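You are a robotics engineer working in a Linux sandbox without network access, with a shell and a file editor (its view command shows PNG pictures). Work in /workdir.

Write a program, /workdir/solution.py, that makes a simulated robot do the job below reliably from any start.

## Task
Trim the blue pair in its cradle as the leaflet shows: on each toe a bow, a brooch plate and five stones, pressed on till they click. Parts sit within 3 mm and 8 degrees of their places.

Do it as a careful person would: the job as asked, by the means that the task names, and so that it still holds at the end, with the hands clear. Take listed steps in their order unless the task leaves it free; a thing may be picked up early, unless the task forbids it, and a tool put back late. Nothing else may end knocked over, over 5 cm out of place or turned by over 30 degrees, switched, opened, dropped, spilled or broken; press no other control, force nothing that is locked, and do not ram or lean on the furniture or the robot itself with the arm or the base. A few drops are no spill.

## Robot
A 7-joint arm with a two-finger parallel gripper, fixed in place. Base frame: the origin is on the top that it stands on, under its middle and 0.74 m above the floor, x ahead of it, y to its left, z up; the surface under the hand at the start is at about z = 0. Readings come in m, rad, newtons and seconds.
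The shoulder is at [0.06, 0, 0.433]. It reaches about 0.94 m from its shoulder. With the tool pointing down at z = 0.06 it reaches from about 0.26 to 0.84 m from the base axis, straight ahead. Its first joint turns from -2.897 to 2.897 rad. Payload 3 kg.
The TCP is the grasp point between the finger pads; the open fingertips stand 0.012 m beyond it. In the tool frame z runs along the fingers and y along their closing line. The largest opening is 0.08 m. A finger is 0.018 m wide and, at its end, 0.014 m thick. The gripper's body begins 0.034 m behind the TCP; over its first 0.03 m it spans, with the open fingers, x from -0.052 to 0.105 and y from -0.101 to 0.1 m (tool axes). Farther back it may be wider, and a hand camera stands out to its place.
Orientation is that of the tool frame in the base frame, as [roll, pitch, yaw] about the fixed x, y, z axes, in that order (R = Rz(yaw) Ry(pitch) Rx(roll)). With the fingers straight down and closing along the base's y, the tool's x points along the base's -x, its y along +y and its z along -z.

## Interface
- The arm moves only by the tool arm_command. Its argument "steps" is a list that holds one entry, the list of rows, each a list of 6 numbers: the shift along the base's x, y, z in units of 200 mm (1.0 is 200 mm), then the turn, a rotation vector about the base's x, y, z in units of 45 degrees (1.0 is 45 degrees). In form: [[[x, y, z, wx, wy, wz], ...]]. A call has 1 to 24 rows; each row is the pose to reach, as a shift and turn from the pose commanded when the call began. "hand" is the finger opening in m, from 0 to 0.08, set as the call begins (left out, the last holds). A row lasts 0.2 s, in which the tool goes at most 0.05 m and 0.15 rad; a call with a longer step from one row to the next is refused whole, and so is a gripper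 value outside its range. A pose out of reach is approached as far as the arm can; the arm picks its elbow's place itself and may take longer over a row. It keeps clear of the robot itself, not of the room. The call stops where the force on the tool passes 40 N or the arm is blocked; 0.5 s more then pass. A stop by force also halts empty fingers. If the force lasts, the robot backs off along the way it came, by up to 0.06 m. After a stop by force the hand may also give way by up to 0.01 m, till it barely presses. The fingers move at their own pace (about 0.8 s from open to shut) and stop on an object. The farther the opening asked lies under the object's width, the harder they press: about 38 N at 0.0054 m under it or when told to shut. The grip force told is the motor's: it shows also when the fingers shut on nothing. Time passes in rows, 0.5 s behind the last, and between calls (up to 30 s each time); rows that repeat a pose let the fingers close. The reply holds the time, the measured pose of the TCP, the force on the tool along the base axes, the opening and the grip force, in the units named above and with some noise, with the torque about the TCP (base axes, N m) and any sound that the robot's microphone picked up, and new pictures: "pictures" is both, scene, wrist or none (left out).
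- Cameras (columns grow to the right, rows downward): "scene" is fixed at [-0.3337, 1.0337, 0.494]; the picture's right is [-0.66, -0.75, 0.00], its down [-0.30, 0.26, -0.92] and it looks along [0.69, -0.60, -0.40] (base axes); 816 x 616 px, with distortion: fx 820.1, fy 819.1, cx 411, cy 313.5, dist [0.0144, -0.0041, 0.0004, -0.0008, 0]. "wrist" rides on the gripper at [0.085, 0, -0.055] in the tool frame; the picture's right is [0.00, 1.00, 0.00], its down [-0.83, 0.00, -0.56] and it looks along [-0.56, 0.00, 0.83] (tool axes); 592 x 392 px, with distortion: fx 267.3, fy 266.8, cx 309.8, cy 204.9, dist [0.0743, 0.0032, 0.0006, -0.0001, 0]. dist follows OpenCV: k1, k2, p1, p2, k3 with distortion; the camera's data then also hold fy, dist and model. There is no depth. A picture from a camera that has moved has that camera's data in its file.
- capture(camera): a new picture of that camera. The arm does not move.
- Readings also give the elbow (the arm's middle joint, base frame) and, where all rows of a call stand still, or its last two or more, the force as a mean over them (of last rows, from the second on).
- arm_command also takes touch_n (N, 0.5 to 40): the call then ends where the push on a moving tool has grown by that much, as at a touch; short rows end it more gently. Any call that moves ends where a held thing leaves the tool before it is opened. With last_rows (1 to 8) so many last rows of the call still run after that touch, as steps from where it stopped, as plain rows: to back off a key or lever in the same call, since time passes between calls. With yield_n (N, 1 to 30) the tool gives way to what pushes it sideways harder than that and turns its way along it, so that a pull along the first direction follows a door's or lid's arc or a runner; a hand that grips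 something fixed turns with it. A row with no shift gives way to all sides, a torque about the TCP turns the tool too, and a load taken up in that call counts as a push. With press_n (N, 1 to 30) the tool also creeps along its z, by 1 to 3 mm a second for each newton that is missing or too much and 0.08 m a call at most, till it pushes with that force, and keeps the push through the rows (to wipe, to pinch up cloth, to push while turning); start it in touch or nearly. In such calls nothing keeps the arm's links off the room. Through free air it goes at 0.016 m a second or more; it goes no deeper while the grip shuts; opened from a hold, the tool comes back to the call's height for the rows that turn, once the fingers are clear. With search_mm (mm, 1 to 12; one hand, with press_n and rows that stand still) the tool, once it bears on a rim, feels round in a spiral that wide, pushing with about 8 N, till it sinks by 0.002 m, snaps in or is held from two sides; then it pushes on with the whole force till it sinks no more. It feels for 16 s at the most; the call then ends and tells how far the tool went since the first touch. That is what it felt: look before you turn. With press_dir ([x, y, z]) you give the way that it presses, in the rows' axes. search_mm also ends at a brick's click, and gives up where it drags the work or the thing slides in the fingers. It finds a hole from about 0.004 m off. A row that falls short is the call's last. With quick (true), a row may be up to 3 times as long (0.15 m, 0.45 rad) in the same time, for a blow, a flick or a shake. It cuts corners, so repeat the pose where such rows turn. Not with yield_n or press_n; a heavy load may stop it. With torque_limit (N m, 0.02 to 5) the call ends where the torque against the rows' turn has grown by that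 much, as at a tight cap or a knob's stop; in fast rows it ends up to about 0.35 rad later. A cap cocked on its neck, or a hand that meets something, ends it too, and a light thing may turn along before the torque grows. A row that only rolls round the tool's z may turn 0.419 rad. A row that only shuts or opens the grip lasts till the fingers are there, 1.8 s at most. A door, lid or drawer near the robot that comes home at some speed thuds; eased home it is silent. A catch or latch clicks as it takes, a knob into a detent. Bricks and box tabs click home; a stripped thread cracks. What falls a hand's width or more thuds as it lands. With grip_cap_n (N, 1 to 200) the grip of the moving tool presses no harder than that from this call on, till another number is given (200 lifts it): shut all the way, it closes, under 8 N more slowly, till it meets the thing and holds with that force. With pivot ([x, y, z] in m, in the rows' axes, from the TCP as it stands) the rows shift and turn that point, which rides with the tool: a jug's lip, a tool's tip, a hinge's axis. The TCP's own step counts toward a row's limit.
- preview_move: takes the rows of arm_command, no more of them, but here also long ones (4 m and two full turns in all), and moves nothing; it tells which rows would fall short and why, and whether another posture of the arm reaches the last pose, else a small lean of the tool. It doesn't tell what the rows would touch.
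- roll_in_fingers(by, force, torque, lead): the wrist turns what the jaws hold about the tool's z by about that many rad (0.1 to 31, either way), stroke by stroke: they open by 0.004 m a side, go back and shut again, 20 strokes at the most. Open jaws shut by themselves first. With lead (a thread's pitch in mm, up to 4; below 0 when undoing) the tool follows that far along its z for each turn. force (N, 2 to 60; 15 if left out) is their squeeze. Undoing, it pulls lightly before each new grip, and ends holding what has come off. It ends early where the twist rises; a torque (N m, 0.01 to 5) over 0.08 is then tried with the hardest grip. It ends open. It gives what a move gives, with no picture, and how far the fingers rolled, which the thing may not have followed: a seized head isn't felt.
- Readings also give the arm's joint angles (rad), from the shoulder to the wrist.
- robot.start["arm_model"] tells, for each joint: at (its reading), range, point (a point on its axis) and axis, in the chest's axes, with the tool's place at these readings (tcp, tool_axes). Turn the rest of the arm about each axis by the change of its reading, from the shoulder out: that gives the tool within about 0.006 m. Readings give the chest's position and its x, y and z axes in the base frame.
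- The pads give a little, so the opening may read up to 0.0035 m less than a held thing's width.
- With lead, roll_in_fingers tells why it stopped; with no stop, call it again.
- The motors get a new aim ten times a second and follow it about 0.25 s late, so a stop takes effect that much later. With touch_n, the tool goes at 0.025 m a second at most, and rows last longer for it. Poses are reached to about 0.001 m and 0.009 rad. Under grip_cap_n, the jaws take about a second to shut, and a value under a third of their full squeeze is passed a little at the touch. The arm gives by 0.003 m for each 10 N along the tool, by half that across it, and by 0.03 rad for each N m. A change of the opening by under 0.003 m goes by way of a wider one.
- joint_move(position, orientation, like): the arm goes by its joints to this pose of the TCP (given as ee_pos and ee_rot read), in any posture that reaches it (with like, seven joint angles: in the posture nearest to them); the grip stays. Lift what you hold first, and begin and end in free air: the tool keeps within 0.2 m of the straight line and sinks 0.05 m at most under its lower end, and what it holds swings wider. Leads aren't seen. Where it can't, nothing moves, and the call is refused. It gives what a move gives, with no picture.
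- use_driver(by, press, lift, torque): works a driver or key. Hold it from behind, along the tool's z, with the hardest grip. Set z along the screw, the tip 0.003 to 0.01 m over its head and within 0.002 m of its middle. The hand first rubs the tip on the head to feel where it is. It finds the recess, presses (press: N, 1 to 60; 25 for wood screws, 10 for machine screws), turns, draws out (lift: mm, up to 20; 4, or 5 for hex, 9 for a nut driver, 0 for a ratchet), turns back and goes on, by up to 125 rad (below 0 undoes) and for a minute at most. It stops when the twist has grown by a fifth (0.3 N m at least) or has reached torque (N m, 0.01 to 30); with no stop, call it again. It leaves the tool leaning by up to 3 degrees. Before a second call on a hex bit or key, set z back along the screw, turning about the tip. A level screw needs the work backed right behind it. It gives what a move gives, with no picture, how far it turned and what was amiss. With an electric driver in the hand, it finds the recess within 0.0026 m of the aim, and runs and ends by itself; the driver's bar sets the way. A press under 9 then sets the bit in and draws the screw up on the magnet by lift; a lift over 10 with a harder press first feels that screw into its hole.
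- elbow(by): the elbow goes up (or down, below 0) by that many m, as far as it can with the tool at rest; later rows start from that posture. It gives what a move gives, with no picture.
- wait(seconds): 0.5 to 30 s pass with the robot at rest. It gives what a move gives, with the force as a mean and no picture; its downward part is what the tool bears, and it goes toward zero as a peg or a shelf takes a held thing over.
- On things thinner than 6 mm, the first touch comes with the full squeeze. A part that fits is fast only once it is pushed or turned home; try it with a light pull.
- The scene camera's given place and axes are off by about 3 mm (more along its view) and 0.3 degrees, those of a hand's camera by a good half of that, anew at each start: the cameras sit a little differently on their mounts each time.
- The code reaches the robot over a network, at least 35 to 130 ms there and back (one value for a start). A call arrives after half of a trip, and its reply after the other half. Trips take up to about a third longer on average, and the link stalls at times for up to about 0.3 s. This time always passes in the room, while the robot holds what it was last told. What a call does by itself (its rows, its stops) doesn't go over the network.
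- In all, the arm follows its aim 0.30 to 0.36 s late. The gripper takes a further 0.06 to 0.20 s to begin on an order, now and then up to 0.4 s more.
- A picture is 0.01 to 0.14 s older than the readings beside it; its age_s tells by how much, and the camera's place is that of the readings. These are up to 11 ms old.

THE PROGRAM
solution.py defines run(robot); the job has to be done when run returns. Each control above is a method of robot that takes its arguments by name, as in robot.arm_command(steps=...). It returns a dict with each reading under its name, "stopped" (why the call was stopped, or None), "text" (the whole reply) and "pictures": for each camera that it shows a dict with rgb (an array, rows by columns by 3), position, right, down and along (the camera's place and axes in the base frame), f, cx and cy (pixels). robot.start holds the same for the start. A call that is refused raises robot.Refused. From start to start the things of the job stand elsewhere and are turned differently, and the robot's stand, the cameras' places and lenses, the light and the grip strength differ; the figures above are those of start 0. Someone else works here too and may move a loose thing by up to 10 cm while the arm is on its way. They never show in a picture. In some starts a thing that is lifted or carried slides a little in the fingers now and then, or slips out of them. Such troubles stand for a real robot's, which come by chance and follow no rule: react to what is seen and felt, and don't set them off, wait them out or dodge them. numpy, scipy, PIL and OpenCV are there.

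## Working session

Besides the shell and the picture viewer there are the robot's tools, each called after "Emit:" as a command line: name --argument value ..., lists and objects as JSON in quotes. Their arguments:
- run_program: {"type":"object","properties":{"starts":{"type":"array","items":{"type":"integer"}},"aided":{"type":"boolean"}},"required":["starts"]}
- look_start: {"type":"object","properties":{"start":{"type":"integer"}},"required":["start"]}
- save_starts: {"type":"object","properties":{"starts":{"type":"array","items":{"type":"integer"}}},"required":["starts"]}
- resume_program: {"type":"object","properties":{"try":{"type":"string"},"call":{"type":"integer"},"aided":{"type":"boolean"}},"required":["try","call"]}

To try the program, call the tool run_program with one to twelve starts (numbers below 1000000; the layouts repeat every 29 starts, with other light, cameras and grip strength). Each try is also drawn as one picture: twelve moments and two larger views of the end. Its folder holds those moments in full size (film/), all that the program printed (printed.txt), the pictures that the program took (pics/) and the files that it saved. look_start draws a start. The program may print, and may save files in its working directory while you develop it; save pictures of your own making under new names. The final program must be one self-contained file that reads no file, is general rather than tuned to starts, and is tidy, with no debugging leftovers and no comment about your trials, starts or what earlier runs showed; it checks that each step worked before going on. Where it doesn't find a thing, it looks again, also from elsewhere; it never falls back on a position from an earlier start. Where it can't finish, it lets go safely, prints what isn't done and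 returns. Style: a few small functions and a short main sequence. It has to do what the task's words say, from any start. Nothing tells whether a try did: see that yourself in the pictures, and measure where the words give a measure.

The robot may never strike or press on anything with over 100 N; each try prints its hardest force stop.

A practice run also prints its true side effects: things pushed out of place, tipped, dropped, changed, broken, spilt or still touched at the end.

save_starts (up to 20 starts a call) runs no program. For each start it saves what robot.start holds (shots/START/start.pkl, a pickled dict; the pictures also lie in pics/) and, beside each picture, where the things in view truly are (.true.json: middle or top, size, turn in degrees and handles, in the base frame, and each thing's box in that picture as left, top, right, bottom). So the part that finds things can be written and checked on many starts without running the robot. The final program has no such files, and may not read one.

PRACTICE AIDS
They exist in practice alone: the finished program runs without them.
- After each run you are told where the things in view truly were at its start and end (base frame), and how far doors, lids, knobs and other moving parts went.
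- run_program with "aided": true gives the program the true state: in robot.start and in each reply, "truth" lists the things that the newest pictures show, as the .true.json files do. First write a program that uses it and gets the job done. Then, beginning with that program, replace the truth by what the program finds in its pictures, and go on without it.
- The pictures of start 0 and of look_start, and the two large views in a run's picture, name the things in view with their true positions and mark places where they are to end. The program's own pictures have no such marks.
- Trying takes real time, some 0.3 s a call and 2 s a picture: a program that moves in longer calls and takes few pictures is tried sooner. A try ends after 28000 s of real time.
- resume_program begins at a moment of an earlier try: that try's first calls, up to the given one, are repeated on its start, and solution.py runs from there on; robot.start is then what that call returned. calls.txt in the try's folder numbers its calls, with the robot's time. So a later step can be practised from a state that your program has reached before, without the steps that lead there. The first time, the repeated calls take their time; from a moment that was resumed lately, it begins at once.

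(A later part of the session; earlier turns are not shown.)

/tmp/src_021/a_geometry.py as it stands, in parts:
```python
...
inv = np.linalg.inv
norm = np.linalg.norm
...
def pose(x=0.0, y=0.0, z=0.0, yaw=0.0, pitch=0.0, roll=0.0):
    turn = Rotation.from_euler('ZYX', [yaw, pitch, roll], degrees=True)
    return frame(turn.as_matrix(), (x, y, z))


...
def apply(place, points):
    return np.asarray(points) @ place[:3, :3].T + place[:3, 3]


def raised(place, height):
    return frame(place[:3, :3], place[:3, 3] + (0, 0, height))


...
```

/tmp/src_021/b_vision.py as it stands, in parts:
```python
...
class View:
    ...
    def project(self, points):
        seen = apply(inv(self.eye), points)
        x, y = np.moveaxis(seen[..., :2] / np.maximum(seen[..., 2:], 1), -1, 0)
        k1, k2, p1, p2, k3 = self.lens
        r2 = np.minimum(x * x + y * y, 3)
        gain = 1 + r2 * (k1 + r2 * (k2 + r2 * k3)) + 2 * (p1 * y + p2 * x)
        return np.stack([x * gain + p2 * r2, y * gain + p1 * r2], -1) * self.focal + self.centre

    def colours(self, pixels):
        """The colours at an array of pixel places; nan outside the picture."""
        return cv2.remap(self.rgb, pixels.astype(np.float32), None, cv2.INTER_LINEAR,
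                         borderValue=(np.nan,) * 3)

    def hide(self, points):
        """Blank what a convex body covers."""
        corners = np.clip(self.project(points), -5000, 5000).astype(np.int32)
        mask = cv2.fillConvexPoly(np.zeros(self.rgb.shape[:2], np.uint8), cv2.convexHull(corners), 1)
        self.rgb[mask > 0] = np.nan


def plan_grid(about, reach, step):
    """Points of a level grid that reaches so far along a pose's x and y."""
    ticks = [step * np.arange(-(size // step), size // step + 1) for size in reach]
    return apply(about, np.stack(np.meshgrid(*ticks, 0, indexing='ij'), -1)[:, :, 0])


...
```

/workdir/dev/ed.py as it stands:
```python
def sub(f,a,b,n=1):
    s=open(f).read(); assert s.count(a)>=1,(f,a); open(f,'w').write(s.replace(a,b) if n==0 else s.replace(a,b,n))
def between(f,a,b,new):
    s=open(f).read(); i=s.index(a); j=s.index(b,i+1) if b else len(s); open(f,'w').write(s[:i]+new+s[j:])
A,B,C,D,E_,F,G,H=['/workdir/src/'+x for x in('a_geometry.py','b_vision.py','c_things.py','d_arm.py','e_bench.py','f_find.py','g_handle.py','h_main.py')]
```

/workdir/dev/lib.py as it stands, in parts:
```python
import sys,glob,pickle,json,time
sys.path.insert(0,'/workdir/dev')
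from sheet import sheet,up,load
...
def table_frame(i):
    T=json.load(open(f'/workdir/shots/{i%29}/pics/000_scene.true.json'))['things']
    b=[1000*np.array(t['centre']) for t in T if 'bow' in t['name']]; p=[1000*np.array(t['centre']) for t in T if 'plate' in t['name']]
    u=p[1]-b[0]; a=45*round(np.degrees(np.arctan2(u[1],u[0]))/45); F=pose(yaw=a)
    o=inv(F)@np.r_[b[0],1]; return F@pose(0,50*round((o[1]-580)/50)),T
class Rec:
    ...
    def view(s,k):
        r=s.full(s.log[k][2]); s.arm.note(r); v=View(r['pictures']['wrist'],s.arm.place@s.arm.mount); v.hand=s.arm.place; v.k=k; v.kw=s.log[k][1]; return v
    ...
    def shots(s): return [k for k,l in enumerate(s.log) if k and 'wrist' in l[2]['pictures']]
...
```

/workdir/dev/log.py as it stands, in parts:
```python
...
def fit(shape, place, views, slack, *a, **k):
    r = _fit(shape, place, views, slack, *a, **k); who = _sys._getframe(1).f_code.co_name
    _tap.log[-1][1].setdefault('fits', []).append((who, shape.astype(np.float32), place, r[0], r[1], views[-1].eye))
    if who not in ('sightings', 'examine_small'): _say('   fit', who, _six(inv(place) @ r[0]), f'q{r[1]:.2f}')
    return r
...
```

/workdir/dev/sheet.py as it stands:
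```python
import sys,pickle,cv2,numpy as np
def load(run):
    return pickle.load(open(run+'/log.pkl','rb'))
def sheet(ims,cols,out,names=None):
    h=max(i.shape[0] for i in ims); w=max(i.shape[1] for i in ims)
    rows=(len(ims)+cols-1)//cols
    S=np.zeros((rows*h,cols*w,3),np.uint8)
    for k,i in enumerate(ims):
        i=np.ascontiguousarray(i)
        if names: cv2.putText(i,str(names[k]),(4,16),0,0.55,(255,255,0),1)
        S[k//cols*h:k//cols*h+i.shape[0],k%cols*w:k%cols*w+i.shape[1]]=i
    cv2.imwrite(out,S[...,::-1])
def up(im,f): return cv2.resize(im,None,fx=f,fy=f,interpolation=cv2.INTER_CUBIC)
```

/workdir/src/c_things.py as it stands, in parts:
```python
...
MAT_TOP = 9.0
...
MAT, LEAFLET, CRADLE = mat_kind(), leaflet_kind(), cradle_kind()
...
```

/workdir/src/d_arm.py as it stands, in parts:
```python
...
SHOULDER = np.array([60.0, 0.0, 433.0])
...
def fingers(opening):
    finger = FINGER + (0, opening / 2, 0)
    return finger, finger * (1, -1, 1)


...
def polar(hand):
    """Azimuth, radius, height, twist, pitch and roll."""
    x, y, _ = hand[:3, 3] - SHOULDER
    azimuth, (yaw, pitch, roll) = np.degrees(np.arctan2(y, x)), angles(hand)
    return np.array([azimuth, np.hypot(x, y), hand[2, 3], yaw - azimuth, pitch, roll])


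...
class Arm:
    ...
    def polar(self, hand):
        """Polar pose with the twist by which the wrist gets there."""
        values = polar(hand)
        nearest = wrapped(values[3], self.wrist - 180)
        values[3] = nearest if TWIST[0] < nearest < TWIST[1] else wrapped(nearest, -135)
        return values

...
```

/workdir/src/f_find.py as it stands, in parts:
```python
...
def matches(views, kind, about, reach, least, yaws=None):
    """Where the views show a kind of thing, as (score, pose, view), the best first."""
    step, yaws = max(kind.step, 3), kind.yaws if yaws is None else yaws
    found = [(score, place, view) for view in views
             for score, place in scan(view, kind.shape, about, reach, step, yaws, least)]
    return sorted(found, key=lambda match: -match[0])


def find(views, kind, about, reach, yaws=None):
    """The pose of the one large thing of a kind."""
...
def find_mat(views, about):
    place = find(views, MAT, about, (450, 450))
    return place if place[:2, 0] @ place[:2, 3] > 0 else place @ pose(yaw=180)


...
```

View /workdir/v/a.png

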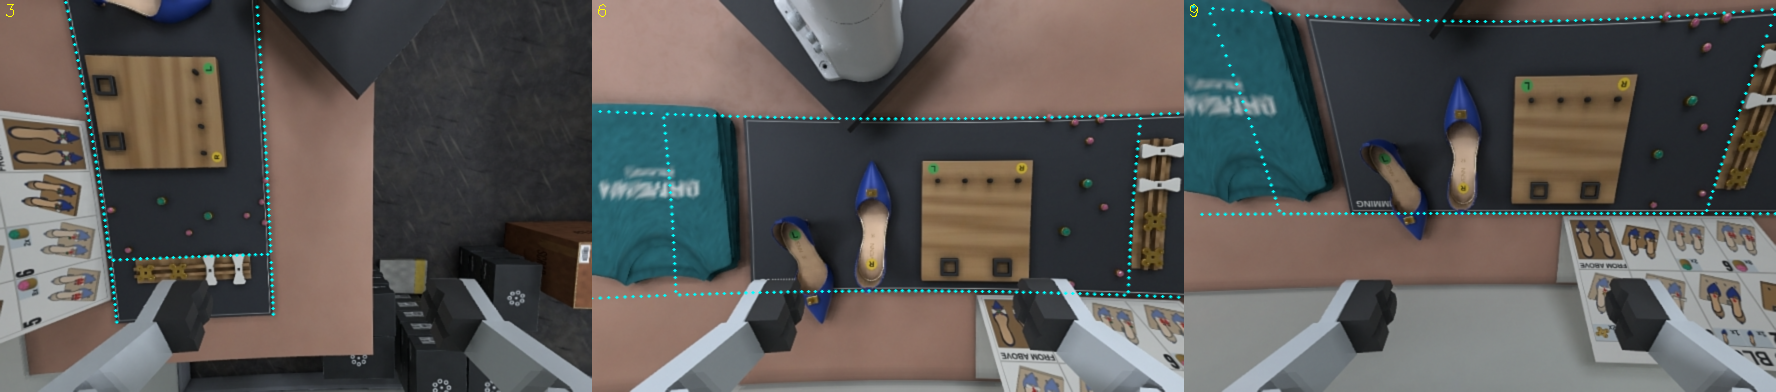

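```bash
cd /workdir; cat > dev/z9.py <<'E'
import sys; sys.path.insert(0,'/workdir/dev')
from lib import *
for run in sys.argv[1:]:
    r=Rec(run); ks=r.shots()[:3]; i=int(run.split('start')[1]); F,T=table_frame(i); true=F@pose(345,224)
    V=[]
    for k in ks:
        v=r.view(k)
        for p in fingers(80): v.hide(apply(v.hand,p))
        V.append(v)
    m0=[x for x in r.log[ks[0]][1]['fits'] if len(x[1])==220][-1][3]
    out=[]
    for s,p,v in matches(V[1:],MAT,m0,(450,450),0.2)[:4]:
        P,q=fit(MAT.shape,p,V[1:],(10,10,0,2),16); e=apply(inv(true),P[:3,3])
        out.append(f's{s:.2f} q{q:.2f} v{V.index(v)} dy{e[1]:.0f}')
    print(run[4:],'first dy',round(apply(inv(true),m0[:3,3])[1]),' | '.join(out))
E
python3 dev/z9.py $(cd runs; ls -d 026_* 025_* 023_start{38,45,56})
```

```text
start38 first dy -4 s0.44 q0.68 v2 dy-5 | s0.40 q0.68 v1 dy-5
start45 first dy 0 s0.45 q0.68 v2 dy-4 | s0.40 q0.68 v1 dy-4
start56 first dy -1 s0.50 q0.69 v2 dy3 | s0.45 q0.69 v1 dy3
start32 first dy -1 s0.41 q0.61 v2 dy-5 | s0.37 q0.62 v1 dy-5
start34 first dy -11 s0.46 q0.70 v2 dy-13 | s0.40 q0.70 v1 dy-13
start37 first dy -8 s0.36 q0.70 v2 dy-8 | s0.32 q0.70 v1 dy-8
start40 first dy -3 s0.49 q0.73 v2 dy-0 | s0.42 q0.73 v1 dy-0
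start42 first dy -5 s0.41 q0.64 v2 dy-4 | s0.38 q0.64 v1 dy-4
start46 first dy 1 s0.45 q0.62 v2 dy-12 | s0.43 q0.62 v1 dy-12
start50 first dy -3 s0.45 q0.79 v2 dy-5 | s0.41 q0.79 v1 dy-5
start54 first dy -7 s0.50 q0.68 v2 dy4 | s0.49 q0.68 v1 dy4
start57 first dy 1 s0.51 q0.70 v2 dy1 | s0.43 q0.70 v1 dy1
start0 first dy -9 s0.49 q0.68 v2 dy1 | s0.43 q0.68 v1 dy1
start10 first dy -3 s0.46 q0.70 v2 dy0 | s0.42 q0.70 v1 dy0
start12 first dy -15 s0.44 q0.65 v2 dy-3 | s0.39 q0.65 v1 dy-3
start14 first dy -159 s0.31 q0.57 v2 dy-158 | s0.30 q0.57 v1 dy-158
start18 first dy -9 s0.47 q0.65 v2 dy-6 | s0.41 q0.65 v1 dy-6
start2 first dy -2 s0.52 q0.78 v2 dy-6 | s0.43 q0.78 v1 dy-6
start20 first dy -6 s0.43 q0.71 v2 dy-6 | s0.40 q0.71 v1 dy-6
start23 first dy -12 s0.45 q0.70 v2 dy-0 | s0.42 q0.70 v1 dy-0
start32 first dy -1 s0.43 q0.66 v2 dy-4 | s0.37 q0.66 v1 dy-4
start34 first dy -12 s0.48 q0.72 v2 dy-12 | s0.42 q0.72 v1 dy-12
```

```bash
cd /workdir; python3 - <<'E'
import sys; sys.path.insert(0,'dev')
from ed import *
between(F,"def find_mat","def overviews",'''def find_mat(views, about):
    """The mat by its edges, and then slid lengthwise to where it covers most of its own colour."""
    place = find(views, MAT, about, (450, 450))
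    grid, alike = plan_grid(raised(place, MAT_TOP), (170, 960), 8), 0
    for view in views:
        rgb = view.colours(view.project(grid))
        own = np.nanpercentile(rgb[:, 60:-60], 30, axis=(0, 1))
        difference = norm(rgb - rgb.mean(-1, keepdims=True) * own / own.mean(), axis=-1)
        unlike = difference / 0.2 + np.abs(rgb.mean(-1) - own.mean())
        alike += np.nan_to_num(np.clip(1.5 - unlike / own.mean(), -0.3, 0.7)).sum(0)
    cover = np.convolve(alike, np.ones(972 // 8), 'same')
    place = place @ pose(y=8 * cover.argmax() - 960)
    place = fit(MAT.shape, place, views, (10, 10, 0, 2), 16)[0]
    return place if place[:2, 0] @ place[:2, 3] > 0 else place @ pose(yaw=180)


''')
E
cat > dev/z9.py <<'E'
import sys; sys.path.insert(0,'/workdir/dev')
from lib import *
out=[]
for run in sys.argv[1:]:
    r=Rec(run); ks=r.shots()[:3]; i=int(run.split('start')[1]); F,T=table_frame(i); true=F@pose(345,224)
    V=[]
    for k in ks:
        v=r.view(k)
        for p in fingers(80): v.hide(apply(v.hand,p))
        V.append(v)
    az=polar(r.arm.start)[0]; ahead=pose(*SHOULDER[:2],yaw=az)@pose(380)
    try:
        m1=find_mat(V[:1],ahead); m2=find_mat(V[1:],m1); m3=find_mat(V,m1)
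    except Setback as e: print(run,e); continue
    out.append(f"{run[9:]}:"+'/'.join(str(round(apply(inv(true),m[:3,3])[1])) for m in (m1,m2,m3)))
print(' '.join(out))
E
time python3 dev/z9.py $(cd runs; ls -d 026_* 025_* 023_* 022_* 021_*)
```

```text
30:-3/0/0 32:280/-7/-2 34:-12/1/1 36:-3/-2/-2 42:-6/-4/-4 44:263/-9/-5 46:0/-8/-4 53:-5/-5/-6 54:-8/4/-7 57:0/0/0 37:-9/-8/-8 38:-5/-4/-4 48:-4/-1/-2 34:-12/2/2 37:-8/-8/-8 38:-5/-5/-5 40:261/0/-1 45:0/-4/-4 50:-2/-5/-5 56:-1/3/2 57:0/1/1 32:280/-5/-2 34:-11/1/1 37:-8/-8/-8 40:260/0/-1 42:-5/-4/-4 46:1/-12/-4 50:-3/-5/-4 54:-7/4/-7 57:0/1/1 0:-9/1/-9 10:213/0/0 12:-15/-3/-15 14:257/-7/-7 18:-9/-5/-7 2:-2/-6/-5 20:210/-6/-6 23:-12/0/-12 32:280/-4/-2 34:-12/2/2
real	2m6.830s
user	2m3.086s
sys	0m2.825s
```

```bash
cd /workdir; wc -l src/*; cat dev/b.sh; cat dev/ed.py; cat src/a_geometry.py src/b_vision.py
```

```text
  116 src/a_geometry.py
  211 src/b_vision.py
  180 src/c_things.py
  223 src/d_arm.py
  209 src/e_bench.py
  249 src/f_find.py
  245 src/g_handle.py
  216 src/h_main.py
 1649 total
cd /workdir; cat src/[a-z]_*.py "$@" > solution.py; python3 -m py_compile solution.py && python3 -m pyflakes solution.py 2>/dev/null; rm -rf __pycache__
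def sub(f,a,b,n=1):
    s=open(f).read(); assert s.count(a)>=1,(f,a); open(f,'w').write(s.replace(a,b) if n==0 else s.replace(a,b,n))
def between(f,a,b,new):
    s=open(f).read(); i=s.index(a); j=s.index(b,i+1) if b else len(s); open(f,'w').write(s[:i]+new+s[j:])
A,B,C,D,E_,F,G,H=['/workdir/src/'+x for x in('a_geometry.py','b_vision.py','c_things.py','d_arm.py','e_bench.py','f_find.py','g_handle.py','h_main.py')]
"""Trim the blue pair in its cradle: shoes, bows, brooch plates, pink stones, centre stones.

Lengths are in mm and angles in degrees. A pose is a 4 x 4 matrix. The hand's frame has z up
along the fingers, y along their closing line, and the wrist camera on its -x side.
"""
from contextlib import contextmanager, suppress
from dataclasses import dataclass
from functools import cache
from heapq import heappop, heappush
from itertools import islice, product

import cv2
import numpy as np
from scipy import ndimage
from scipy.spatial.transform import Rotation

inv = np.linalg.inv
norm = np.linalg.norm


class Setback(Exception):
    """A step did not work out."""


# ---------------------------------------------------------------- poses and solids

def pose(x=0.0, y=0.0, z=0.0, yaw=0.0, pitch=0.0, roll=0.0):
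    turn = Rotation.from_euler('ZYX', [yaw, pitch, roll], degrees=True)
    return frame(turn.as_matrix(), (x, y, z))


def frame(axes, origin):
    place = np.eye(4)
    place[:3, :3], place[:3, 3] = axes, origin
    return place


def apply(place, points):
    return np.asarray(points) @ place[:3, :3].T + place[:3, 3]


def raised(place, height):
    return frame(place[:3, :3], place[:3, 3] + (0, 0, height))


def angles(place):
    """Yaw, pitch and roll."""
    return Rotation.from_matrix(place[:3, :3]).as_euler('ZYX', degrees=True)


def heading(place):
    return np.degrees(np.arctan2(-place[0, 1], place[1, 1]))


def tilt(place):
    return np.degrees(np.arccos(np.clip(place[2, 2], -1, 1)))


def turn_between(start, end):
    return Rotation.from_matrix(end[:3, :3] @ start[:3, :3].T).as_rotvec(degrees=True)


def apart(one, other):
    """Distance as seen from above."""
    return norm(one[:2, 3] - other[:2, 3])


def blend(start, end, share):
    turn = Rotation.from_rotvec(share * turn_between(start, end), degrees=True).as_matrix()
    return frame(turn @ start[:3, :3], start[:3, 3] + share * (end[:3, 3] - start[:3, 3]))


def wrapped(angle, low=-180.0):
    return (angle - low) % 360 + low


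def box(x, y, z, rounding=0.0):
    """A box by its three ranges; rounding widens it all round in plan."""
    ranges = np.array([x, y, z], float)
    return np.r_[ranges.mean(1), np.ptp(ranges, axis=1) / 2, rounding]


def pillar(x, y, radius, z):
    return box((x, x), (y, y), z, radius)


def gaps(boxes, points):
    """How far each point keeps from each box, in plan and in height; negative inside."""
    gap = np.abs(points[..., None, :] - boxes[:, :3]) - boxes[:, 3:6]
    plan = gap[..., :2]
    plan = norm(np.maximum(plan, 0), axis=-1) + np.minimum(plan.max(-1), 0) - boxes[:, 6]
    return plan, gap[..., 2]


def corners_of(block):
    """Points round the lower and upper rim of a box."""
    turns = np.radians(np.arange(15, 360, 30))
    outward = np.c_[np.cos(turns), np.sin(turns), 0 * turns]
    rim = np.sign(outward) * block[3:6] + outward * block[6]
    return block[:3] + np.vstack([rim + (0, 0, side * block[5]) for side in (-1, 1)])


def skin(boxes, spacing):
    """Points that cover the faces of boxes."""
    points = []
    for block in boxes:
        half = block[3:6] + (block[6], block[6], 0)
        ticks = [np.linspace(-1, 1, int(np.ceil(2 * size / spacing)) + 1) for size in half]
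        grid = np.array(list(product(*ticks)))
        grid = grid[np.abs(grid).max(1) == 1]
        if block[6]:
            grid[:, :2] /= np.maximum(norm(grid[:, :2], axis=1, keepdims=True), 1)
        points.append(block[:3] + grid * half)
    return np.vstack(points)


# ---------------------------------------------------------------- seeing outlines

# Weights on red, green and blue that set a colour off against what lies around it.
GOLD, YELLOW, PINK, GREEN = (0, 6, -9), (3, 1.5, -6.5), (3, -7.5, 4.5), (-3.3, 3.3, 0)
BLUE, WOOD, WHITE, DARK = (-3, 0, 3), (3, 0, -3), (0, 2.5, 2.5), (-1.2, -1.2, -1.2)


def outline(corners, colour, spacing, side=(0, 0), closed=True):
    """Points along the rim of a coloured face that lies to the left of the corners' run.

    A row holds the point, the outward normal, the colour, and how far outward and upward
    the side face runs that shares this colour.
    """
    corners = np.array(corners, float)
    ends = np.roll(corners, -1, 0) if closed else corners[1:]
    rows = []
    for start, end in zip(corners, ends):
        along = end - start
        count = max(1, round(norm(along) / spacing))
        normal = np.array([along[1], -along[0], 0]) / norm(along[:2])
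        rows += [np.r_[start + along * (i + 0.5) / count, normal, colour, side]
                 for i in range(count)]
    return np.array(rows)


def rectangle(x, y, z, length, width):
    return [(x + a * length / 2, y + b * width / 2, z)
            for a, b in ((1, -1), (1, 1), (-1, 1), (-1, -1))]


def arc(x, y, z, radius, start=0, end=345, count=24):
    return [(x + radius * np.cos(a), y + radius * np.sin(a), z)
            for a in np.radians(np.linspace(start, end, count))]


def moved(shape, place):
    return np.c_[apply(place, shape[:, :3]), shape[:, 3:6] @ place[:3, :3].T, shape[:, 6:]]


def contrast(inside, outside, colour):
    """About 1 or more where the inside has that colour and the outside has not."""
    return ((inside - outside) * colour).sum(-1) / ((inside + outside).sum(-1) / 3 + 20)


class View:
    """A picture with the pose of its camera (x right, y down, z along)."""

    def __init__(self, picture, eye=None):
        self.eye = self.given_eye(picture) if eye is None else eye
        self.rgb = cv2.GaussianBlur(picture['rgb'].astype(np.float32), (0, 0), 0.6)
        self.focal = np.array([picture['f'], picture.get('fy', picture['f'])])
        self.centre = np.array([picture['cx'], picture['cy']])
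        self.lens = picture.get('dist', np.zeros(5))

    @staticmethod
    def given_eye(picture):
        axes = np.array([picture['right'], picture['down'], picture['along']]).T
        return frame(Rotation.from_matrix(axes).as_matrix(), 1000 * np.array(picture['position']))

    def project(self, points):
        seen = apply(inv(self.eye), points)
        x, y = np.moveaxis(seen[..., :2] / np.maximum(seen[..., 2:], 1), -1, 0)
        k1, k2, p1, p2, k3 = self.lens
        r2 = np.minimum(x * x + y * y, 3)
        gain = 1 + r2 * (k1 + r2 * (k2 + r2 * k3)) + 2 * (p1 * y + p2 * x)
        return np.stack([x * gain + p2 * r2, y * gain + p1 * r2], -1) * self.focal + self.centre

    def colours(self, pixels):
        """The colours at an array of pixel places; nan outside the picture."""
        return cv2.remap(self.rgb, pixels.astype(np.float32), None, cv2.INTER_LINEAR,
                         borderValue=(np.nan,) * 3)

    def hide(self, points):
        """Blank what a convex body covers."""
        corners = np.clip(self.project(points), -5000, 5000).astype(np.int32)
        mask = cv2.fillConvexPoly(np.zeros(self.rgb.shape[:2], np.uint8), cv2.convexHull(corners), 1)
        self.rgb[mask > 0] = np.nan


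def plan_grid(about, reach, step):
    """Points of a level grid that reaches so far along a pose's x and y."""
    ticks = [step * np.arange(-(size // step), size // step + 1) for size in reach]
    return apply(about, np.stack(np.meshgrid(*ticks, 0, indexing='ij'), -1)[:, :, 0])


def peaks(score, spacing, least):
    """The cells of a score's local maxima, best first."""
    cells = np.argwhere((score == ndimage.maximum_filter(score, spacing)) & (score > least))
    return sorted(map(tuple, cells), key=lambda cell: -score[cell])


def scan(view, shape, about, reach, step, yaws, least, close=False):
    """Level poses within reach of a pose where the picture shows a shape, as (score, pose)."""
    shape = shape[::1 + len(shape) // 90]
    rim = int(norm(shape[:, :2], axis=1).max() / step) + 3
    grid = plan_grid(about, np.add(reach, (rim + 0.01) * step), step)
    rows, columns = np.subtract(grid.shape[:2], 2 * rim)

    @cache
    def layer(level, colour):
        rgb = view.colours(view.project(grid + (0, 0, level * step)))
        rgb = (rgb[:-1, :-1] + rgb[1:, :-1] + rgb[:-1, 1:] + rgb[1:, 1:]) / 4
        return np.stack([rgb @ np.float32(colour), rgb.mean(-1) + 10])

    @cache
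    def edges(level, colour, across):
        inside = layer(level, colour)
        outside = np.roll(inside, across, (1, 2))
        return np.nan_to_num(np.clip((inside[0] - outside[0]) / (inside[1] + outside[1]), -1, 1))

    best, best_yaw = np.full((rows, columns), -1.0), np.zeros((rows, columns))
    for yaw in yaws:
        turned = moved(shape, pose(yaw=yaw))
        if close:
            turned[:, :3] = silhouette(turned, apply(inv(about), view.eye[:3, 3]))
        layers = [(round(row[2] / step), tuple(row[6:9])) for row in turned.tolist()]
        inner, outer = (np.floor(turned[:, :2] / step + side * turned[:, 3:5]).astype(int) + rim
                        for side in (-1.4, 1.4))
        score = np.zeros((rows, columns), np.float32)
        for key, (i, j), across in zip(layers, inner.tolist(), (inner - outer).tolist()):
            score += edges(*key, tuple(across))[i:i + rows, j:j + columns]
        best_yaw[score > best] = yaw
        best = np.maximum(best, score)
    best /= len(shape)
    return [(best[i, j], pose(*grid[i + rim, j + rim], heading(about) + best_yaw[i, j]))
            for i, j in peaks(best, rim, least)]


def spots(view, colour, about, reach, least):
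    """Where the picture shows a speck of a colour on a level, as (score, pose)."""
    grid = plan_grid(about, reach, 2.0)
    rgb = cv2.GaussianBlur(view.colours(view.project(grid)), (5, 5), 1.0)
    ring = np.round(arc(0, 0, 0, 7, 0, 330, 12))[:, :2].astype(int)
    rises = [contrast(rgb, np.roll(rgb, shift, (0, 1)), np.float32(colour)) for shift in ring]
    score = np.sort(np.nan_to_num(rises), 0)[2]
    return [(score[cell], pose(*grid[cell])) for cell in peaks(score, 9, least)]


def silhouette(shape, eye):
    """The rim's points, or those across the side face where these stand farther out."""
    sight = eye - shape[:, :3]
    ahead = (sight * shape[:, 3:6]).sum(1)
    farther = shape[:, 9] * sight[:, 2] > shape[:, 10] * ahead
    side = shape[:, 9:10] * shape[:, 3:6] + shape[:, 10:] * (0, 0, 1)
    return shape[:, :3] + farther[:, None] * side


def find_edges(view, shape, place, reach):
    """Pair a placed shape's silhouette with the edges that the picture shows within reach of it.

    Gives the points that have an edge, the edges' pixels and normals, and the count in view.
    """
    eye = apply(inv(place), view.eye[:3, 3])
    points = silhouette(shape, eye)
    pixels = view.project(apply(place, points))
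    along = view.project(apply(place, points + np.cross(shape[:, 3:6], (0, 0, 0.1)))) - pixels
    normals = along[:, ::-1] * (1, -1) / norm(along, axis=1, keepdims=True)
    span = np.clip(reach * view.focal[0] / norm(eye), 2, 16)
    offsets = np.arange(-np.ceil(span) - 1.5, np.ceil(span) + 1.6, 0.5)
    profile = view.colours(pixels[:, None] + offsets[:, None] * normals[:, None])
    strength = contrast(profile[:, :-4], profile[:, 4:], shape[:, None, 6:9])
    in_view = np.isfinite(strength).all(1)
    rise = ((profile[:, :-4] - profile[:, 4:]) * shape[:, None, 6:9]).sum(-1)
    offsets, rows = offsets[2:-2], np.arange(len(shape))
    crest = (rise[:, 1:-1] >= rise[:, :-2]) & (rise[:, 1:-1] > rise[:, 2:])
    merit = crest * strength[:, 1:-1] * (1 - 0.5 * (offsets[1:-1] / span) ** 2)
    peak = 1 + np.nan_to_num(merit).argmax(1)
    keep = in_view & crest[rows, peak - 1] & (strength[rows, peak] > 0.22)
    before, at, after = (rise[rows, peak + k][keep] for k in (-1, 0, 1))
    shift = offsets[peak[keep]] + 0.25 * (before - after) / (before - 2 * at + after)
    return points[keep], pixels[keep] + shift[:, None] * normals[keep], normals[keep], in_view.sum()


def settle(misfit, step):
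    """One robust Gauss-Newton update of parameters that are expected near 0, within about 1."""
    miss = misfit(step)
    slope = np.array([(misfit(step + nudge) - miss) / 1e-3 for nudge in 1e-3 * np.eye(len(step))])
    change = np.zeros(len(step))
    for scale in (8, 4, 2, 1, 0.7, 0.7):
        weighted = slope / (1 + ((miss + change @ slope) / scale) ** 2)
        change = np.linalg.solve(weighted @ slope.T + np.eye(len(step)), -weighted @ miss - step)
    return step + change


def fit(shape, place, views, slack, reach=3.0, mount_slack=()):
    """Lay a shape on the edges that the views show; gives its pose and the share that matches.

    slack is how far each of pose()'s arguments may be off. With mount_slack the cameras'
    common mounting error is fitted too, and the views are corrected by it.
    """
    slack = np.r_[slack, np.zeros(6 - len(slack)), mount_slack]
    eyes = [view.eye for view in views]

    def misfit(step):
        change = step * slack
        trial, mount = place @ pose(*change[:6]), pose(*change[6:])
        misses = []
        for view, eye, (points, pixels, normals, _) in zip(views, eyes, edges):
            view.eye = eye @ mount
            misses.append(((view.project(apply(trial, points)) - pixels) * normals).sum(1))
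        return np.concatenate(misses)

    step, fitted = np.zeros(len(slack)), place
    for share in (1, 0.6, 0.3, 0.3):
        edges = [find_edges(view, shape, fitted, share * reach) for view in views]
        step = settle(misfit, step)
        fitted, misses = place @ pose(*(step * slack)[:6]), misfit(step)
    in_view = max(sum(found[3] for found in edges), len(shape) * len(views) / 3)
    return fitted, (np.abs(misses) < 1.2).sum() / in_view
```

```bash
cd /workdir; cat src/c_things.py src/d_arm.py
```

```text
# ---------------------------------------------------------------- the things of the job

@dataclass(eq=False)
class Kind:
    """What a sort of thing looks like and takes up, in a frame at the middle of its underside."""
    name: str
    shape: np.ndarray
    solid: list
    symmetry: int = 360     # the turn after which it looks the same
    step: float = 2.0       # grid on which it is looked for

    def __post_init__(self):
        self.solid = np.array(self.solid)
        self.corners = np.array([corners_of(block) for block in self.solid])
        self.radius = norm(self.shape[:, :2], axis=1).max()
        self.height = self.corners[..., 2].max()

    @property
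    def yaws(self):
        return np.arange(0, self.symmetry, min(15, 1.5 * np.degrees(self.step / self.radius)))

    @property
    def turns(self):
        return [pose(yaw=yaw) for yaw in range(0, 360, self.symmetry)]


@dataclass(eq=False)
class Part(Kind):
    holds: tuple = ()       # (cost, pose of the fingertips, width between them, greatest lean)
    travel: float = 0.0     # way from meeting its post, pin or socket until it is seated
    push: float = 10.0      # force that seats it, N
    fallen: tuple = ()      # (shape, yaws, pose) of the other ways in which it comes to rest


def shoe_kind(name, outward, sticker):
    """The frame lies under the post, with x towards the heel."""
    throat = [(45.3, -33.2, 24.2), (33.4, -31.9, 28.6), (22.3, -24.4, 36.7), (13.4, -11.7, 42.8),
              (10.6, -0.4, 43.8), (13.4, 10.3, 42.4), (20.8, 21.5, 37.7), (30.2, 29.5, 30.2),
              (41.2, 33.7, 23.7), (50.4, 34, 20.7)]
    throat = [(x, outward * y, z) for x, y, z in throat[::outward]]
    label = [(x, y, z + 0.3 * (x - 141.9)) for x, y, z in arc(141.9, outward * 0.9, 62.5, 11)]
    shape = np.vstack([outline(rectangle(0, 0, 44.5, 15.5, 21.5), GOLD, 2.4, side=(0, -5)),
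                       outline(label, sticker, 3), outline(throat, BLUE, 4, closed=False)])
    profile = ((-66, -25, 22, 29), (-25, -9, 32, 39), (-9, 16, 37, 44.5), (16, 85, 38, 40),
               (85, 112, 28, 56), (112, 140, 30, 78), (140, 165, 29, 98), (165, 183, 23, 110))
    solid = [box((start, end), (-side, side), (0, top)) for start, end, side, top in profile]
    holds = [(cost, pose(x, outward * y, z, -0.8 * outward), width, 0) for cost, x, y, z, width
             in ((0, 86, 3.3, 20, 50), (4, 88, 3.3, 26, 50), (15, 142, 1, 68, 57))]
    return Part(name, shape, solid + [box((-3, 3), (-3, 3), (0, 59.5))], step=3.0, holds=holds,
                travel=18.0)


def bow_kind():
    quarter = [(7.9, 0), (7.9, 8.5), (7.3, 8.6), (14.1, 30.9), (14.2, 33.4), (13, 36), (9.4, 37)]
    half = quarter + [(-x, y) for x, y in quarter[:0:-1]]
    rim = [(side * x, side * y, 6) for side in (1, -1) for x, y in half]
    solid = [box((-7.5, 7.5), (-9, 9), (0, 6)), box((-11, 11), (-22, 22), (0, 6))]
    solid += [box((-14, 14), sorted((side * 22, side * 37)), (0, 6)) for side in (1, -1)]
    return Part('bow', outline(rim, WHITE, 2, side=(0, -4.6)), solid, symmetry=180,
                holds=[(0, pose(z=1.2, yaw=90), 15, 22), (12, pose(z=1.2), 74, 15)], travel=14.5)


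def plate_kind():
    lobe = outline(arc(12.1, 12.1, 3, 7.6, -90, 180, 18), GOLD, 2, side=(0, -3.3), closed=False)
    flank = outline([(11.8, -4.5, 3), (11.8, 4.5, 3)], GOLD, 2, side=(0, -3.3), closed=False)
    shape = np.vstack([moved(np.vstack([lobe, flank]), pose(yaw=yaw)) for yaw in range(0, 360, 90)])
    solid = [pillar(x, y, radius, (0, top)) for x, y in PINS for radius, top in ((7.5, 3), (2, 8))]
    solid.append(box((-12, 12), (-12, 12), (0, 3)))
    holds = [(0, pose(z=-2.5), 37, 0), (8, pose(z=0.6), 37, 0), (6, pose(z=-3, yaw=45), 49, 32)]
    return Part('brooch plate', shape, solid, symmetry=90, step=1.5, holds=holds, travel=8.5)


def lying_shape(colour, girth, cup, gem):
    """A stone on its side, with the gem towards x and the frame under the middle of the cup."""
    def rim(x, radius, way):
        return [(x, way * y, z) for z, y, _ in arc(girth, 0, 0, radius, -74, 74, 6)]

    base, mouth = rim(-cup / 2, girth, -1), rim(cup / 2, girth, 1)
    girdle, table = rim(cup / 2, gem, -1), rim(cup / 2 + 0.53 * gem, 0.55 * gem, 1)
    runs = (([mouth[-1], *base, mouth[0]], GOLD), ([girdle[-1], *table, girdle[0]], colour),
            (mouth, GOLD), (girdle, colour))
    edges = [outline(run, tint, girth / 5, closed=False) for run, tint in runs]
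    for edge in edges[:2]:
        edge[:, 10] = 2 * (girth - edge[:, 2])
    return np.vstack(edges)


def upturned_shape(girth, cup, bore, rest):
    """A stone that rests on its gem and shows its bore."""
    rim = arc(0, 0, 0, girth, -83, 83, 12) + arc(0, 0, cup, girth, 97, 263, 12)
    return np.vstack([outline(apply(rest, run)[::-1], colour, girth / 4)
                      for run, colour in ((rim, GOLD), (arc(0, 0, 0, bore, 0, 330, 12), DARK))])


def stone_kind(name, colour, girth, cup, height, gem, bore, travel, holds):
    """A gem in a gold cup of some radius and height, with a bore underneath."""
    girdle = outline(arc(0, 0, cup, gem, 0, 350, 36), colour, gem, side=(-0.15 * gem, 0.38 * gem))
    on_head = np.vstack([outline(arc(0, 0, height, girth), GOLD, girth, side=(0, -cup)),
                         outline(arc(0, 0, height, bore), DARK, bore)])
    on_facet = pose(-0.37 * cup, 0, 0.73 * girth + 0.68 * cup, pitch=133)
    yaws = range(0, 360, 15)
    fallen = [(lying_shape(colour, girth, cup, gem), yaws, pose(-cup / 2, 0, girth, pitch=90)),
              (upturned_shape(girth, cup, bore, on_facet), yaws, on_facet),
              (on_head, [0], pose(z=height, pitch=180))]
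    return Part(name, girdle, [pillar(0, 0, girth, (0, height))], symmetry=15, step=gem / 4,
                holds=[(0, tips, 2 * girth, 45) for tips in holds], travel=travel, push=20.0,
                fallen=fallen)


def cradle_kind():
    """x points from the toes to the heels, y to the right shoe's side."""
    faces = [outline(arc(*spot, 11), colour, 6) for spot, colour in zip(STICKERS, (GREEN, YELLOW))]
    faces.append(outline(rectangle(0, 0, 18, 260, 230), WOOD, 12, side=(0, -18)))
    solid = [box((-130, 130), (-115, 115), (0, 18))]
    for y in (57.5, -57.5):
        faces.append(outline(rectangle(97, y, 26, 38, 38), DARK, 6, side=(0, -8)))
        solid.append(box((78, 116), (y - 19, y + 19), (0, 26)))
    solid += [pillar(-87.3, y, 5, (0, 36)) for y in (-85, -26.7, 26.7, 85)]
    return Kind('cradle', np.vstack(faces), solid, step=4.0)


def mat_kind():
    """x points away from the robot. Long edges that run on past the corners count against it."""
    faces = [outline(rectangle(0, 0, MAT_TOP, 380, 972), BLUE, 15)]
    for side, (start, end) in product((1, -1), ((500, 650), (-650, -500))):
        run = [(side * 190, side * start, MAT_TOP), (side * 190, side * end, MAT_TOP)]
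        faces.append(outline(run, WOOD, 15, closed=False))
    return Kind('mat', np.vstack(faces), [box((-190, 190), (-486, 486), (-50, MAT_TOP))],
                symmetry=180, step=8.0)


def leaflet_kind():
    """The frame lies at the middle of its foot; it leans back along x, towards a wall."""
    rim = [(60, 210, 104), (0, 210, 0), (0, -210, 0), (60, -210, 104)]
    sides = [outline(rim[k:k + 2], (-3, 0, 4), 5, closed=False) for k in (0, 2)]
    solid = [box((x, 220), (-213, 213), (0, 1.73 * x + 9)) for x in range(0, 155, 5)]
    return Kind('leaflet', np.vstack(sides + [outline(rim[1:3], WHITE, 15, closed=False)]),
                solid + [box((200, 400), (-2000, 2000), (0, 2000))], step=4.0)


PINS = ((12, 12), (-12, 12), (-12, -12), (12, -12))
STICKERS = ((-113, -92, 18), (-113, 92, 18))
MAT_TOP = 9.0
RACK = Kind('rack', outline(rectangle(0, 0, 3, 270, 55), WOOD, 6, side=(0, -3)),
            [box((-137, 137), (-28, 28), (0, 3)), box((-137, 137), (-11.5, 11.5), (0, 12))],
            symmetry=180, step=3.0)
MAT, LEAFLET, CRADLE = mat_kind(), leaflet_kind(), cradle_kind()
LEFT_SHOE, RIGHT_SHOE = shoe_kind('left shoe', -1, GREEN), shoe_kind('right shoe', 1, YELLOW)
BOW, PLATE = bow_kind(), plate_kind()
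PINK_STONE = stone_kind('pink stone', PINK, girth=6.5, cup=7.9, height=11, gem=5.75, bore=2.4,
                        travel=4.5, holds=[pose(3, 0, 2), pose(-3, 0, 2)])
GREEN_STONE = stone_kind('centre stone', GREEN, girth=9, cup=14, height=19, gem=7.7, bore=4.2,
                         travel=7.0, holds=[pose(z=11.7)])
SHOES, STONES = (LEFT_SHOE, RIGHT_SHOE), (PINK_STONE, GREEN_STONE)


@dataclass(eq=False)
class Thing:
    """A thing that lies loose, or rides on a parent: the cradle, another part or the arm."""
    kind: Kind
    local: np.ndarray
    parent: object = None
    score: float = 1.0      # how clearly it was seen

    @property
    def place(self):
        return self.local if self.parent is None else self.parent.place @ self.local

    @property
    def middle(self):
        return apply(self.place, self.kind.solid[:, :3].mean(0))

    def seen_at(self, place):
        self.local = place if self.parent is None else inv(self.parent.place) @ place

    def hand_to(self, parent):
        place, self.parent = self.place, parent
        self.seen_at(place)


# ---------------------------------------------------------------- the arm

SHOULDER = np.array([60.0, 0.0, 433.0])
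STRETCH = (217.0, 716.0)    # least and greatest distance from the shoulder to the wrist
UPPER_ARM, FOREARM = 326.6, 392.8
LEAST_BEND = -27.0          # of the hand against the forearm
TWIST = (-142.0, 232.0)     # range of the hand's yaw against the arm's direction
EASY_TWIST = (-95.0, 185.0)
TIP = 12.3                  # the fingertips stand this far beyond the hand's origin
GIVE = np.array([0.15, 0.15, 0.3])  # mm per N
FINGER = np.vstack([skin([box((-9, 9), (0, 14), (-TIP, 8))], 4.5),
                    skin([box((-11, 11), (4, 28), (14, 34))], 10)])
BODY = np.vstack([skin([box((-23, 23), (-102, 102), (33, 110)), box((23, 53), (-26, 26), (43, 85)),
                        box((-103, -70), (-26, 26), (45, 90)),
                        box((-115, -100), (-26, 26), (63, 90))], 16),
                  skin([pillar(0, 0, 52, (110, 160)), pillar(0, 0, 100, (160, 260))], 35)])


def fingers(opening):
    finger = FINGER + (0, opening / 2, 0)
    return finger, finger * (1, -1, 1)


def wrist_point(hand):
    """Where the wrist's axes cross, measured from the shoulder."""
    up = hand[:3, 2]
    flange = hand[:3, 3] + 207 * up - SHOULDER
    outward = flange * (1, 1, 0)
    outward -= up * (outward @ up)
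    return flange - 88 * outward / norm(outward)


def overreach(hand):
    """1 where a pose is too far for the arm, -1 where it is too near, else 0."""
    wrist = wrist_point(hand)
    stretch = norm(wrist)
    if not STRETCH[0] <= stretch <= STRETCH[1]:
        return np.sign(stretch - STRETCH[0])
    corner = np.arccos((stretch ** 2 + FOREARM ** 2 - UPPER_ARM ** 2) / (2 * stretch * FOREARM))
    forearm = np.degrees(np.arccos(wrist[2] / stretch) + corner) + 12.1
    lean = np.degrees(np.arcsin(hand[:2, 2] @ wrist[:2] / norm(wrist[:2])))
    return -1 if 180 + lean - forearm < LEAST_BEND else 0


def polar(hand):
    """Azimuth, radius, height, twist, pitch and roll."""
    x, y, _ = hand[:3, 3] - SHOULDER
    azimuth, (yaw, pitch, roll) = np.degrees(np.arctan2(y, x)), angles(hand)
    return np.array([azimuth, np.hypot(x, y), hand[2, 3], yaw - azimuth, pitch, roll])


def from_polar(azimuth, radius, z, twist, pitch, roll):
    """That pose, drawn in or pushed out as far as the arm's reach asks."""
    outward = np.array([np.cos(np.radians(azimuth)), np.sin(np.radians(azimuth)), 0])
    hand = pose(*(SHOULDER + radius * outward)[:2], z, azimuth + twist, pitch, roll)
    for _ in range(100):
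        excess = overreach(hand)
        if not excess:
            break
        hand[:3, 3] -= 2 * excess * outward
    return hand


def spaced(corners, stride):
    """Polar poses that lead from corner to corner, round the robot, at most a stride apart."""
    line = [corners[0]]
    for start, end in zip(corners, corners[1:]):
        change = end - start
        way = np.hypot(np.radians(change[0]) * max(start[1], end[1]), norm(change[1:3]))
        count = int(max(way, 5 * norm([change[0] + change[3], *change[4:]])) / stride) + 1
        line += [start + change * (k + 1) / count for k in range(count)]
    return np.array(line)


def straight(start, end, stride=36.0):
    count = int(max(norm(end[:3, 3] - start[:3, 3]) / stride, norm(turn_between(start, end)) / 8.3))
    return [blend(start, end, (k + 1) / (count + 1)) for k in range(count + 1)]


class Arm:
    """The robot's controls in terms of absolute hand poses."""

    def __init__(self, robot):
        self.robot = robot
        self.clicks = 0                             # stones heard to snap on, less those that popped
        self.load, self.load_bias = None, pose()    # the held part, and how it seemed misplaced
        self.note(robot.start)
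        self.start = self.aim = self.place
        self.mount = inv(self.place) @ View.given_eye(robot.start['pictures']['wrist'])

    def note(self, reply):
        tool = Rotation.from_euler('xyz', reply['ee_rot']).as_matrix()
        self.place = frame(tool * (-1, 1, -1), 1000 * np.array(reply['ee_pos']))
        self.width = 1000 * reply['grip_width']
        self.wrist = -np.degrees(reply['joint angles'][6])
        self.contorted = abs(reply['joint angles'][2]) > 1.2 or abs(reply['joint angles'][4]) > 2
        self.force = np.array(reply['wrist_force'], float)
        heard = ' '.join(line for line in reply['text'].splitlines() if line.startswith('heard'))
        self.clicks += heard.count('snap') + heard.count('click') - heard.count('pop')
        self.reply = reply

    def load_parts(self):
        """Points on each box of what the fingers hold, in the hand's frame."""
        load = self.load
        boxes = load.kind.solid if load else ()
        return [apply(load.local, skin([block], 4 + load.kind.radius / 8)) for block in boxes]

    def view(self, blanked=True):
        """The wrist's latest picture, by default without the fingers and what they hold."""
        view = View(self.reply['pictures']['wrist'], self.place @ self.mount)
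        for points in (*fingers(self.width), *self.load_parts()) if blanked else ():
            view.hide(apply(self.place, points))
        return view

    def polar(self, hand):
        """Polar pose with the twist by which the wrist gets there."""
        values = polar(hand)
        nearest = wrapped(values[3], self.wrist - 180)
        values[3] = nearest if TWIST[0] < nearest < TWIST[1] else wrapped(nearest, -135)
        return values

    def effort(self, hand):
        """How unwelcome a pose is, for the wrist's way and strain and for nearness to the base."""
        _, radius, _, twist, _, _ = self.polar(hand)
        strain = abs(twist - np.clip(twist, *EASY_TWIST))
        return abs(twist - self.wrist) / 120 + strain / 8 + max(0, 320 - radius) / 30

    def rows(self, path):
        rows, last = [], np.zeros(3)
        for hand in path:
            turn = turn_between(self.aim, hand)
            last = min(turn, turn * (1 - 360 / max(norm(turn), 1e-6)), key=lambda t: norm(t - last))
            rows.append([*(hand[:3, 3] - self.aim[:3, 3]) / 200, *last / 45])
        return [np.array(rows).tolist()]

    def can_follow(self, path):
        path = path[::-1][::1 + len(path) // 24][::-1]
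        return 'fall short' not in self.robot.preview_move(steps=self.rows(path))['text']

    def follow(self, path, opening=None, picture=False, **options):
        """Go through the poses; False where something ended the motion early."""
        if opening is not None:
            options['hand'] = opening / 1000
        path = [row for start, end in zip([self.aim, *path], path) for row in straight(start, end, 49)]
        chunks = -(-len(path) // 24)
        for k in range(chunks):
            part = path[k * len(path) // chunks:(k + 1) * len(path) // chunks]
            pictures = 'wrist' if picture and k == chunks - 1 else 'none'
            self.note(self.robot.arm_command(steps=self.rows(part), pictures=pictures, **options))
            ended = bool(self.reply['stopped']) or 'out of reach' in self.reply['text']
            self.aim = self.place if ended or 'press_n' in options else part[-1]
            if ended:
                return False
        return True

    def travel(self, path, opening=None, picture=False):
        """Follow a path through free air and come to rest."""
        if not self.follow(path + [path[-1]] * 2, opening, picture):
            raise Setback(f"the arm was stopped: {self.reply['stopped'] or 'out of reach'}")
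        self.mind_load()
        strayed = norm(self.place[:3, 3] - self.aim[:3, 3]) > 2.5
        self.aim = blend(self.aim, self.place, 1 if strayed else 0.25)

    @property
    def lost_load(self):
        return self.load is not None and self.width < 4

    def mind_load(self):
        if self.lost_load:
            raise Setback(f'the {self.load.kind.name} has slipped out')

    def home_in(self, goal, weights=(1, 1, 0), tries=2):
        """Correct what is left between the hand and a pose that it has gone to."""
        for _ in range(tries):
            if norm((self.place - goal)[:3, 3] * weights) > 0.8:
                self.aim = blend(self.aim, self.place, 0.5)
                self.travel(straight(self.aim, goal))

    def ease(self, keep=0.0):
        """Give way until the hand presses on nothing, but for a downward push to keep."""
        self.follow([self.aim] * 2)
        excess = self.force - (0, 0, np.clip(self.force[2], 0, keep))
        if norm(excess) > 3:
            self.follow([pose(*GIVE * excess) @ self.aim] * 3)
        self.aim = self.place

    def feel_to(self, goal, force, stride=2.0):
        """Go slowly towards a pose; False if the hand met that force first."""
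        arrived = self.follow(straight(self.aim, goal, stride), touch_n=force)
        self.mind_load()
        return arrived

    def press(self, force, **search):
        """Push down until the hand sinks no more."""
        for _ in range(4):
            height, clicks = self.place[2, 3], self.clicks
            self.follow([self.aim] * 6, press_n=force, press_dir=[0, 0, -1], **search)
            self.mind_load()
            if search or self.clicks > clicks or height - self.place[2, 3] < 1.5:
                break

    def rise(self, height, picture=False):
        self.travel(straight(self.aim, raised(self.aim, height), 10), picture=picture)

    def grip(self, opening, picture=False):
        self.follow([self.aim] * 2, opening, picture)

    def open_up(self):
        self.grip(min(80, self.width + 10))

    def reset_posture(self, hand):
        """Go to a pose in free air so that elbow and forearm end in the arm's plane."""
        azimuth, _, _, twist, _, _ = np.radians(self.polar(hand))
        tool = Rotation.from_matrix(hand[:3, :3] * (-1, 1, -1)).as_euler('xyz')
        with suppress(self.robot.Refused):
            if abs(self.reply['joint angles'][4]) > 0.4:
                self.note(self.robot.elbow(by=0.4))
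            self.note(self.robot.joint_move(position=(hand[:3, 3] / 1000).tolist(),
                                            orientation=tool.tolist(),
                                            like=[azimuth, 0, 0, 2.5, 0, 0.6, -twist]))
        self.aim = self.place
```

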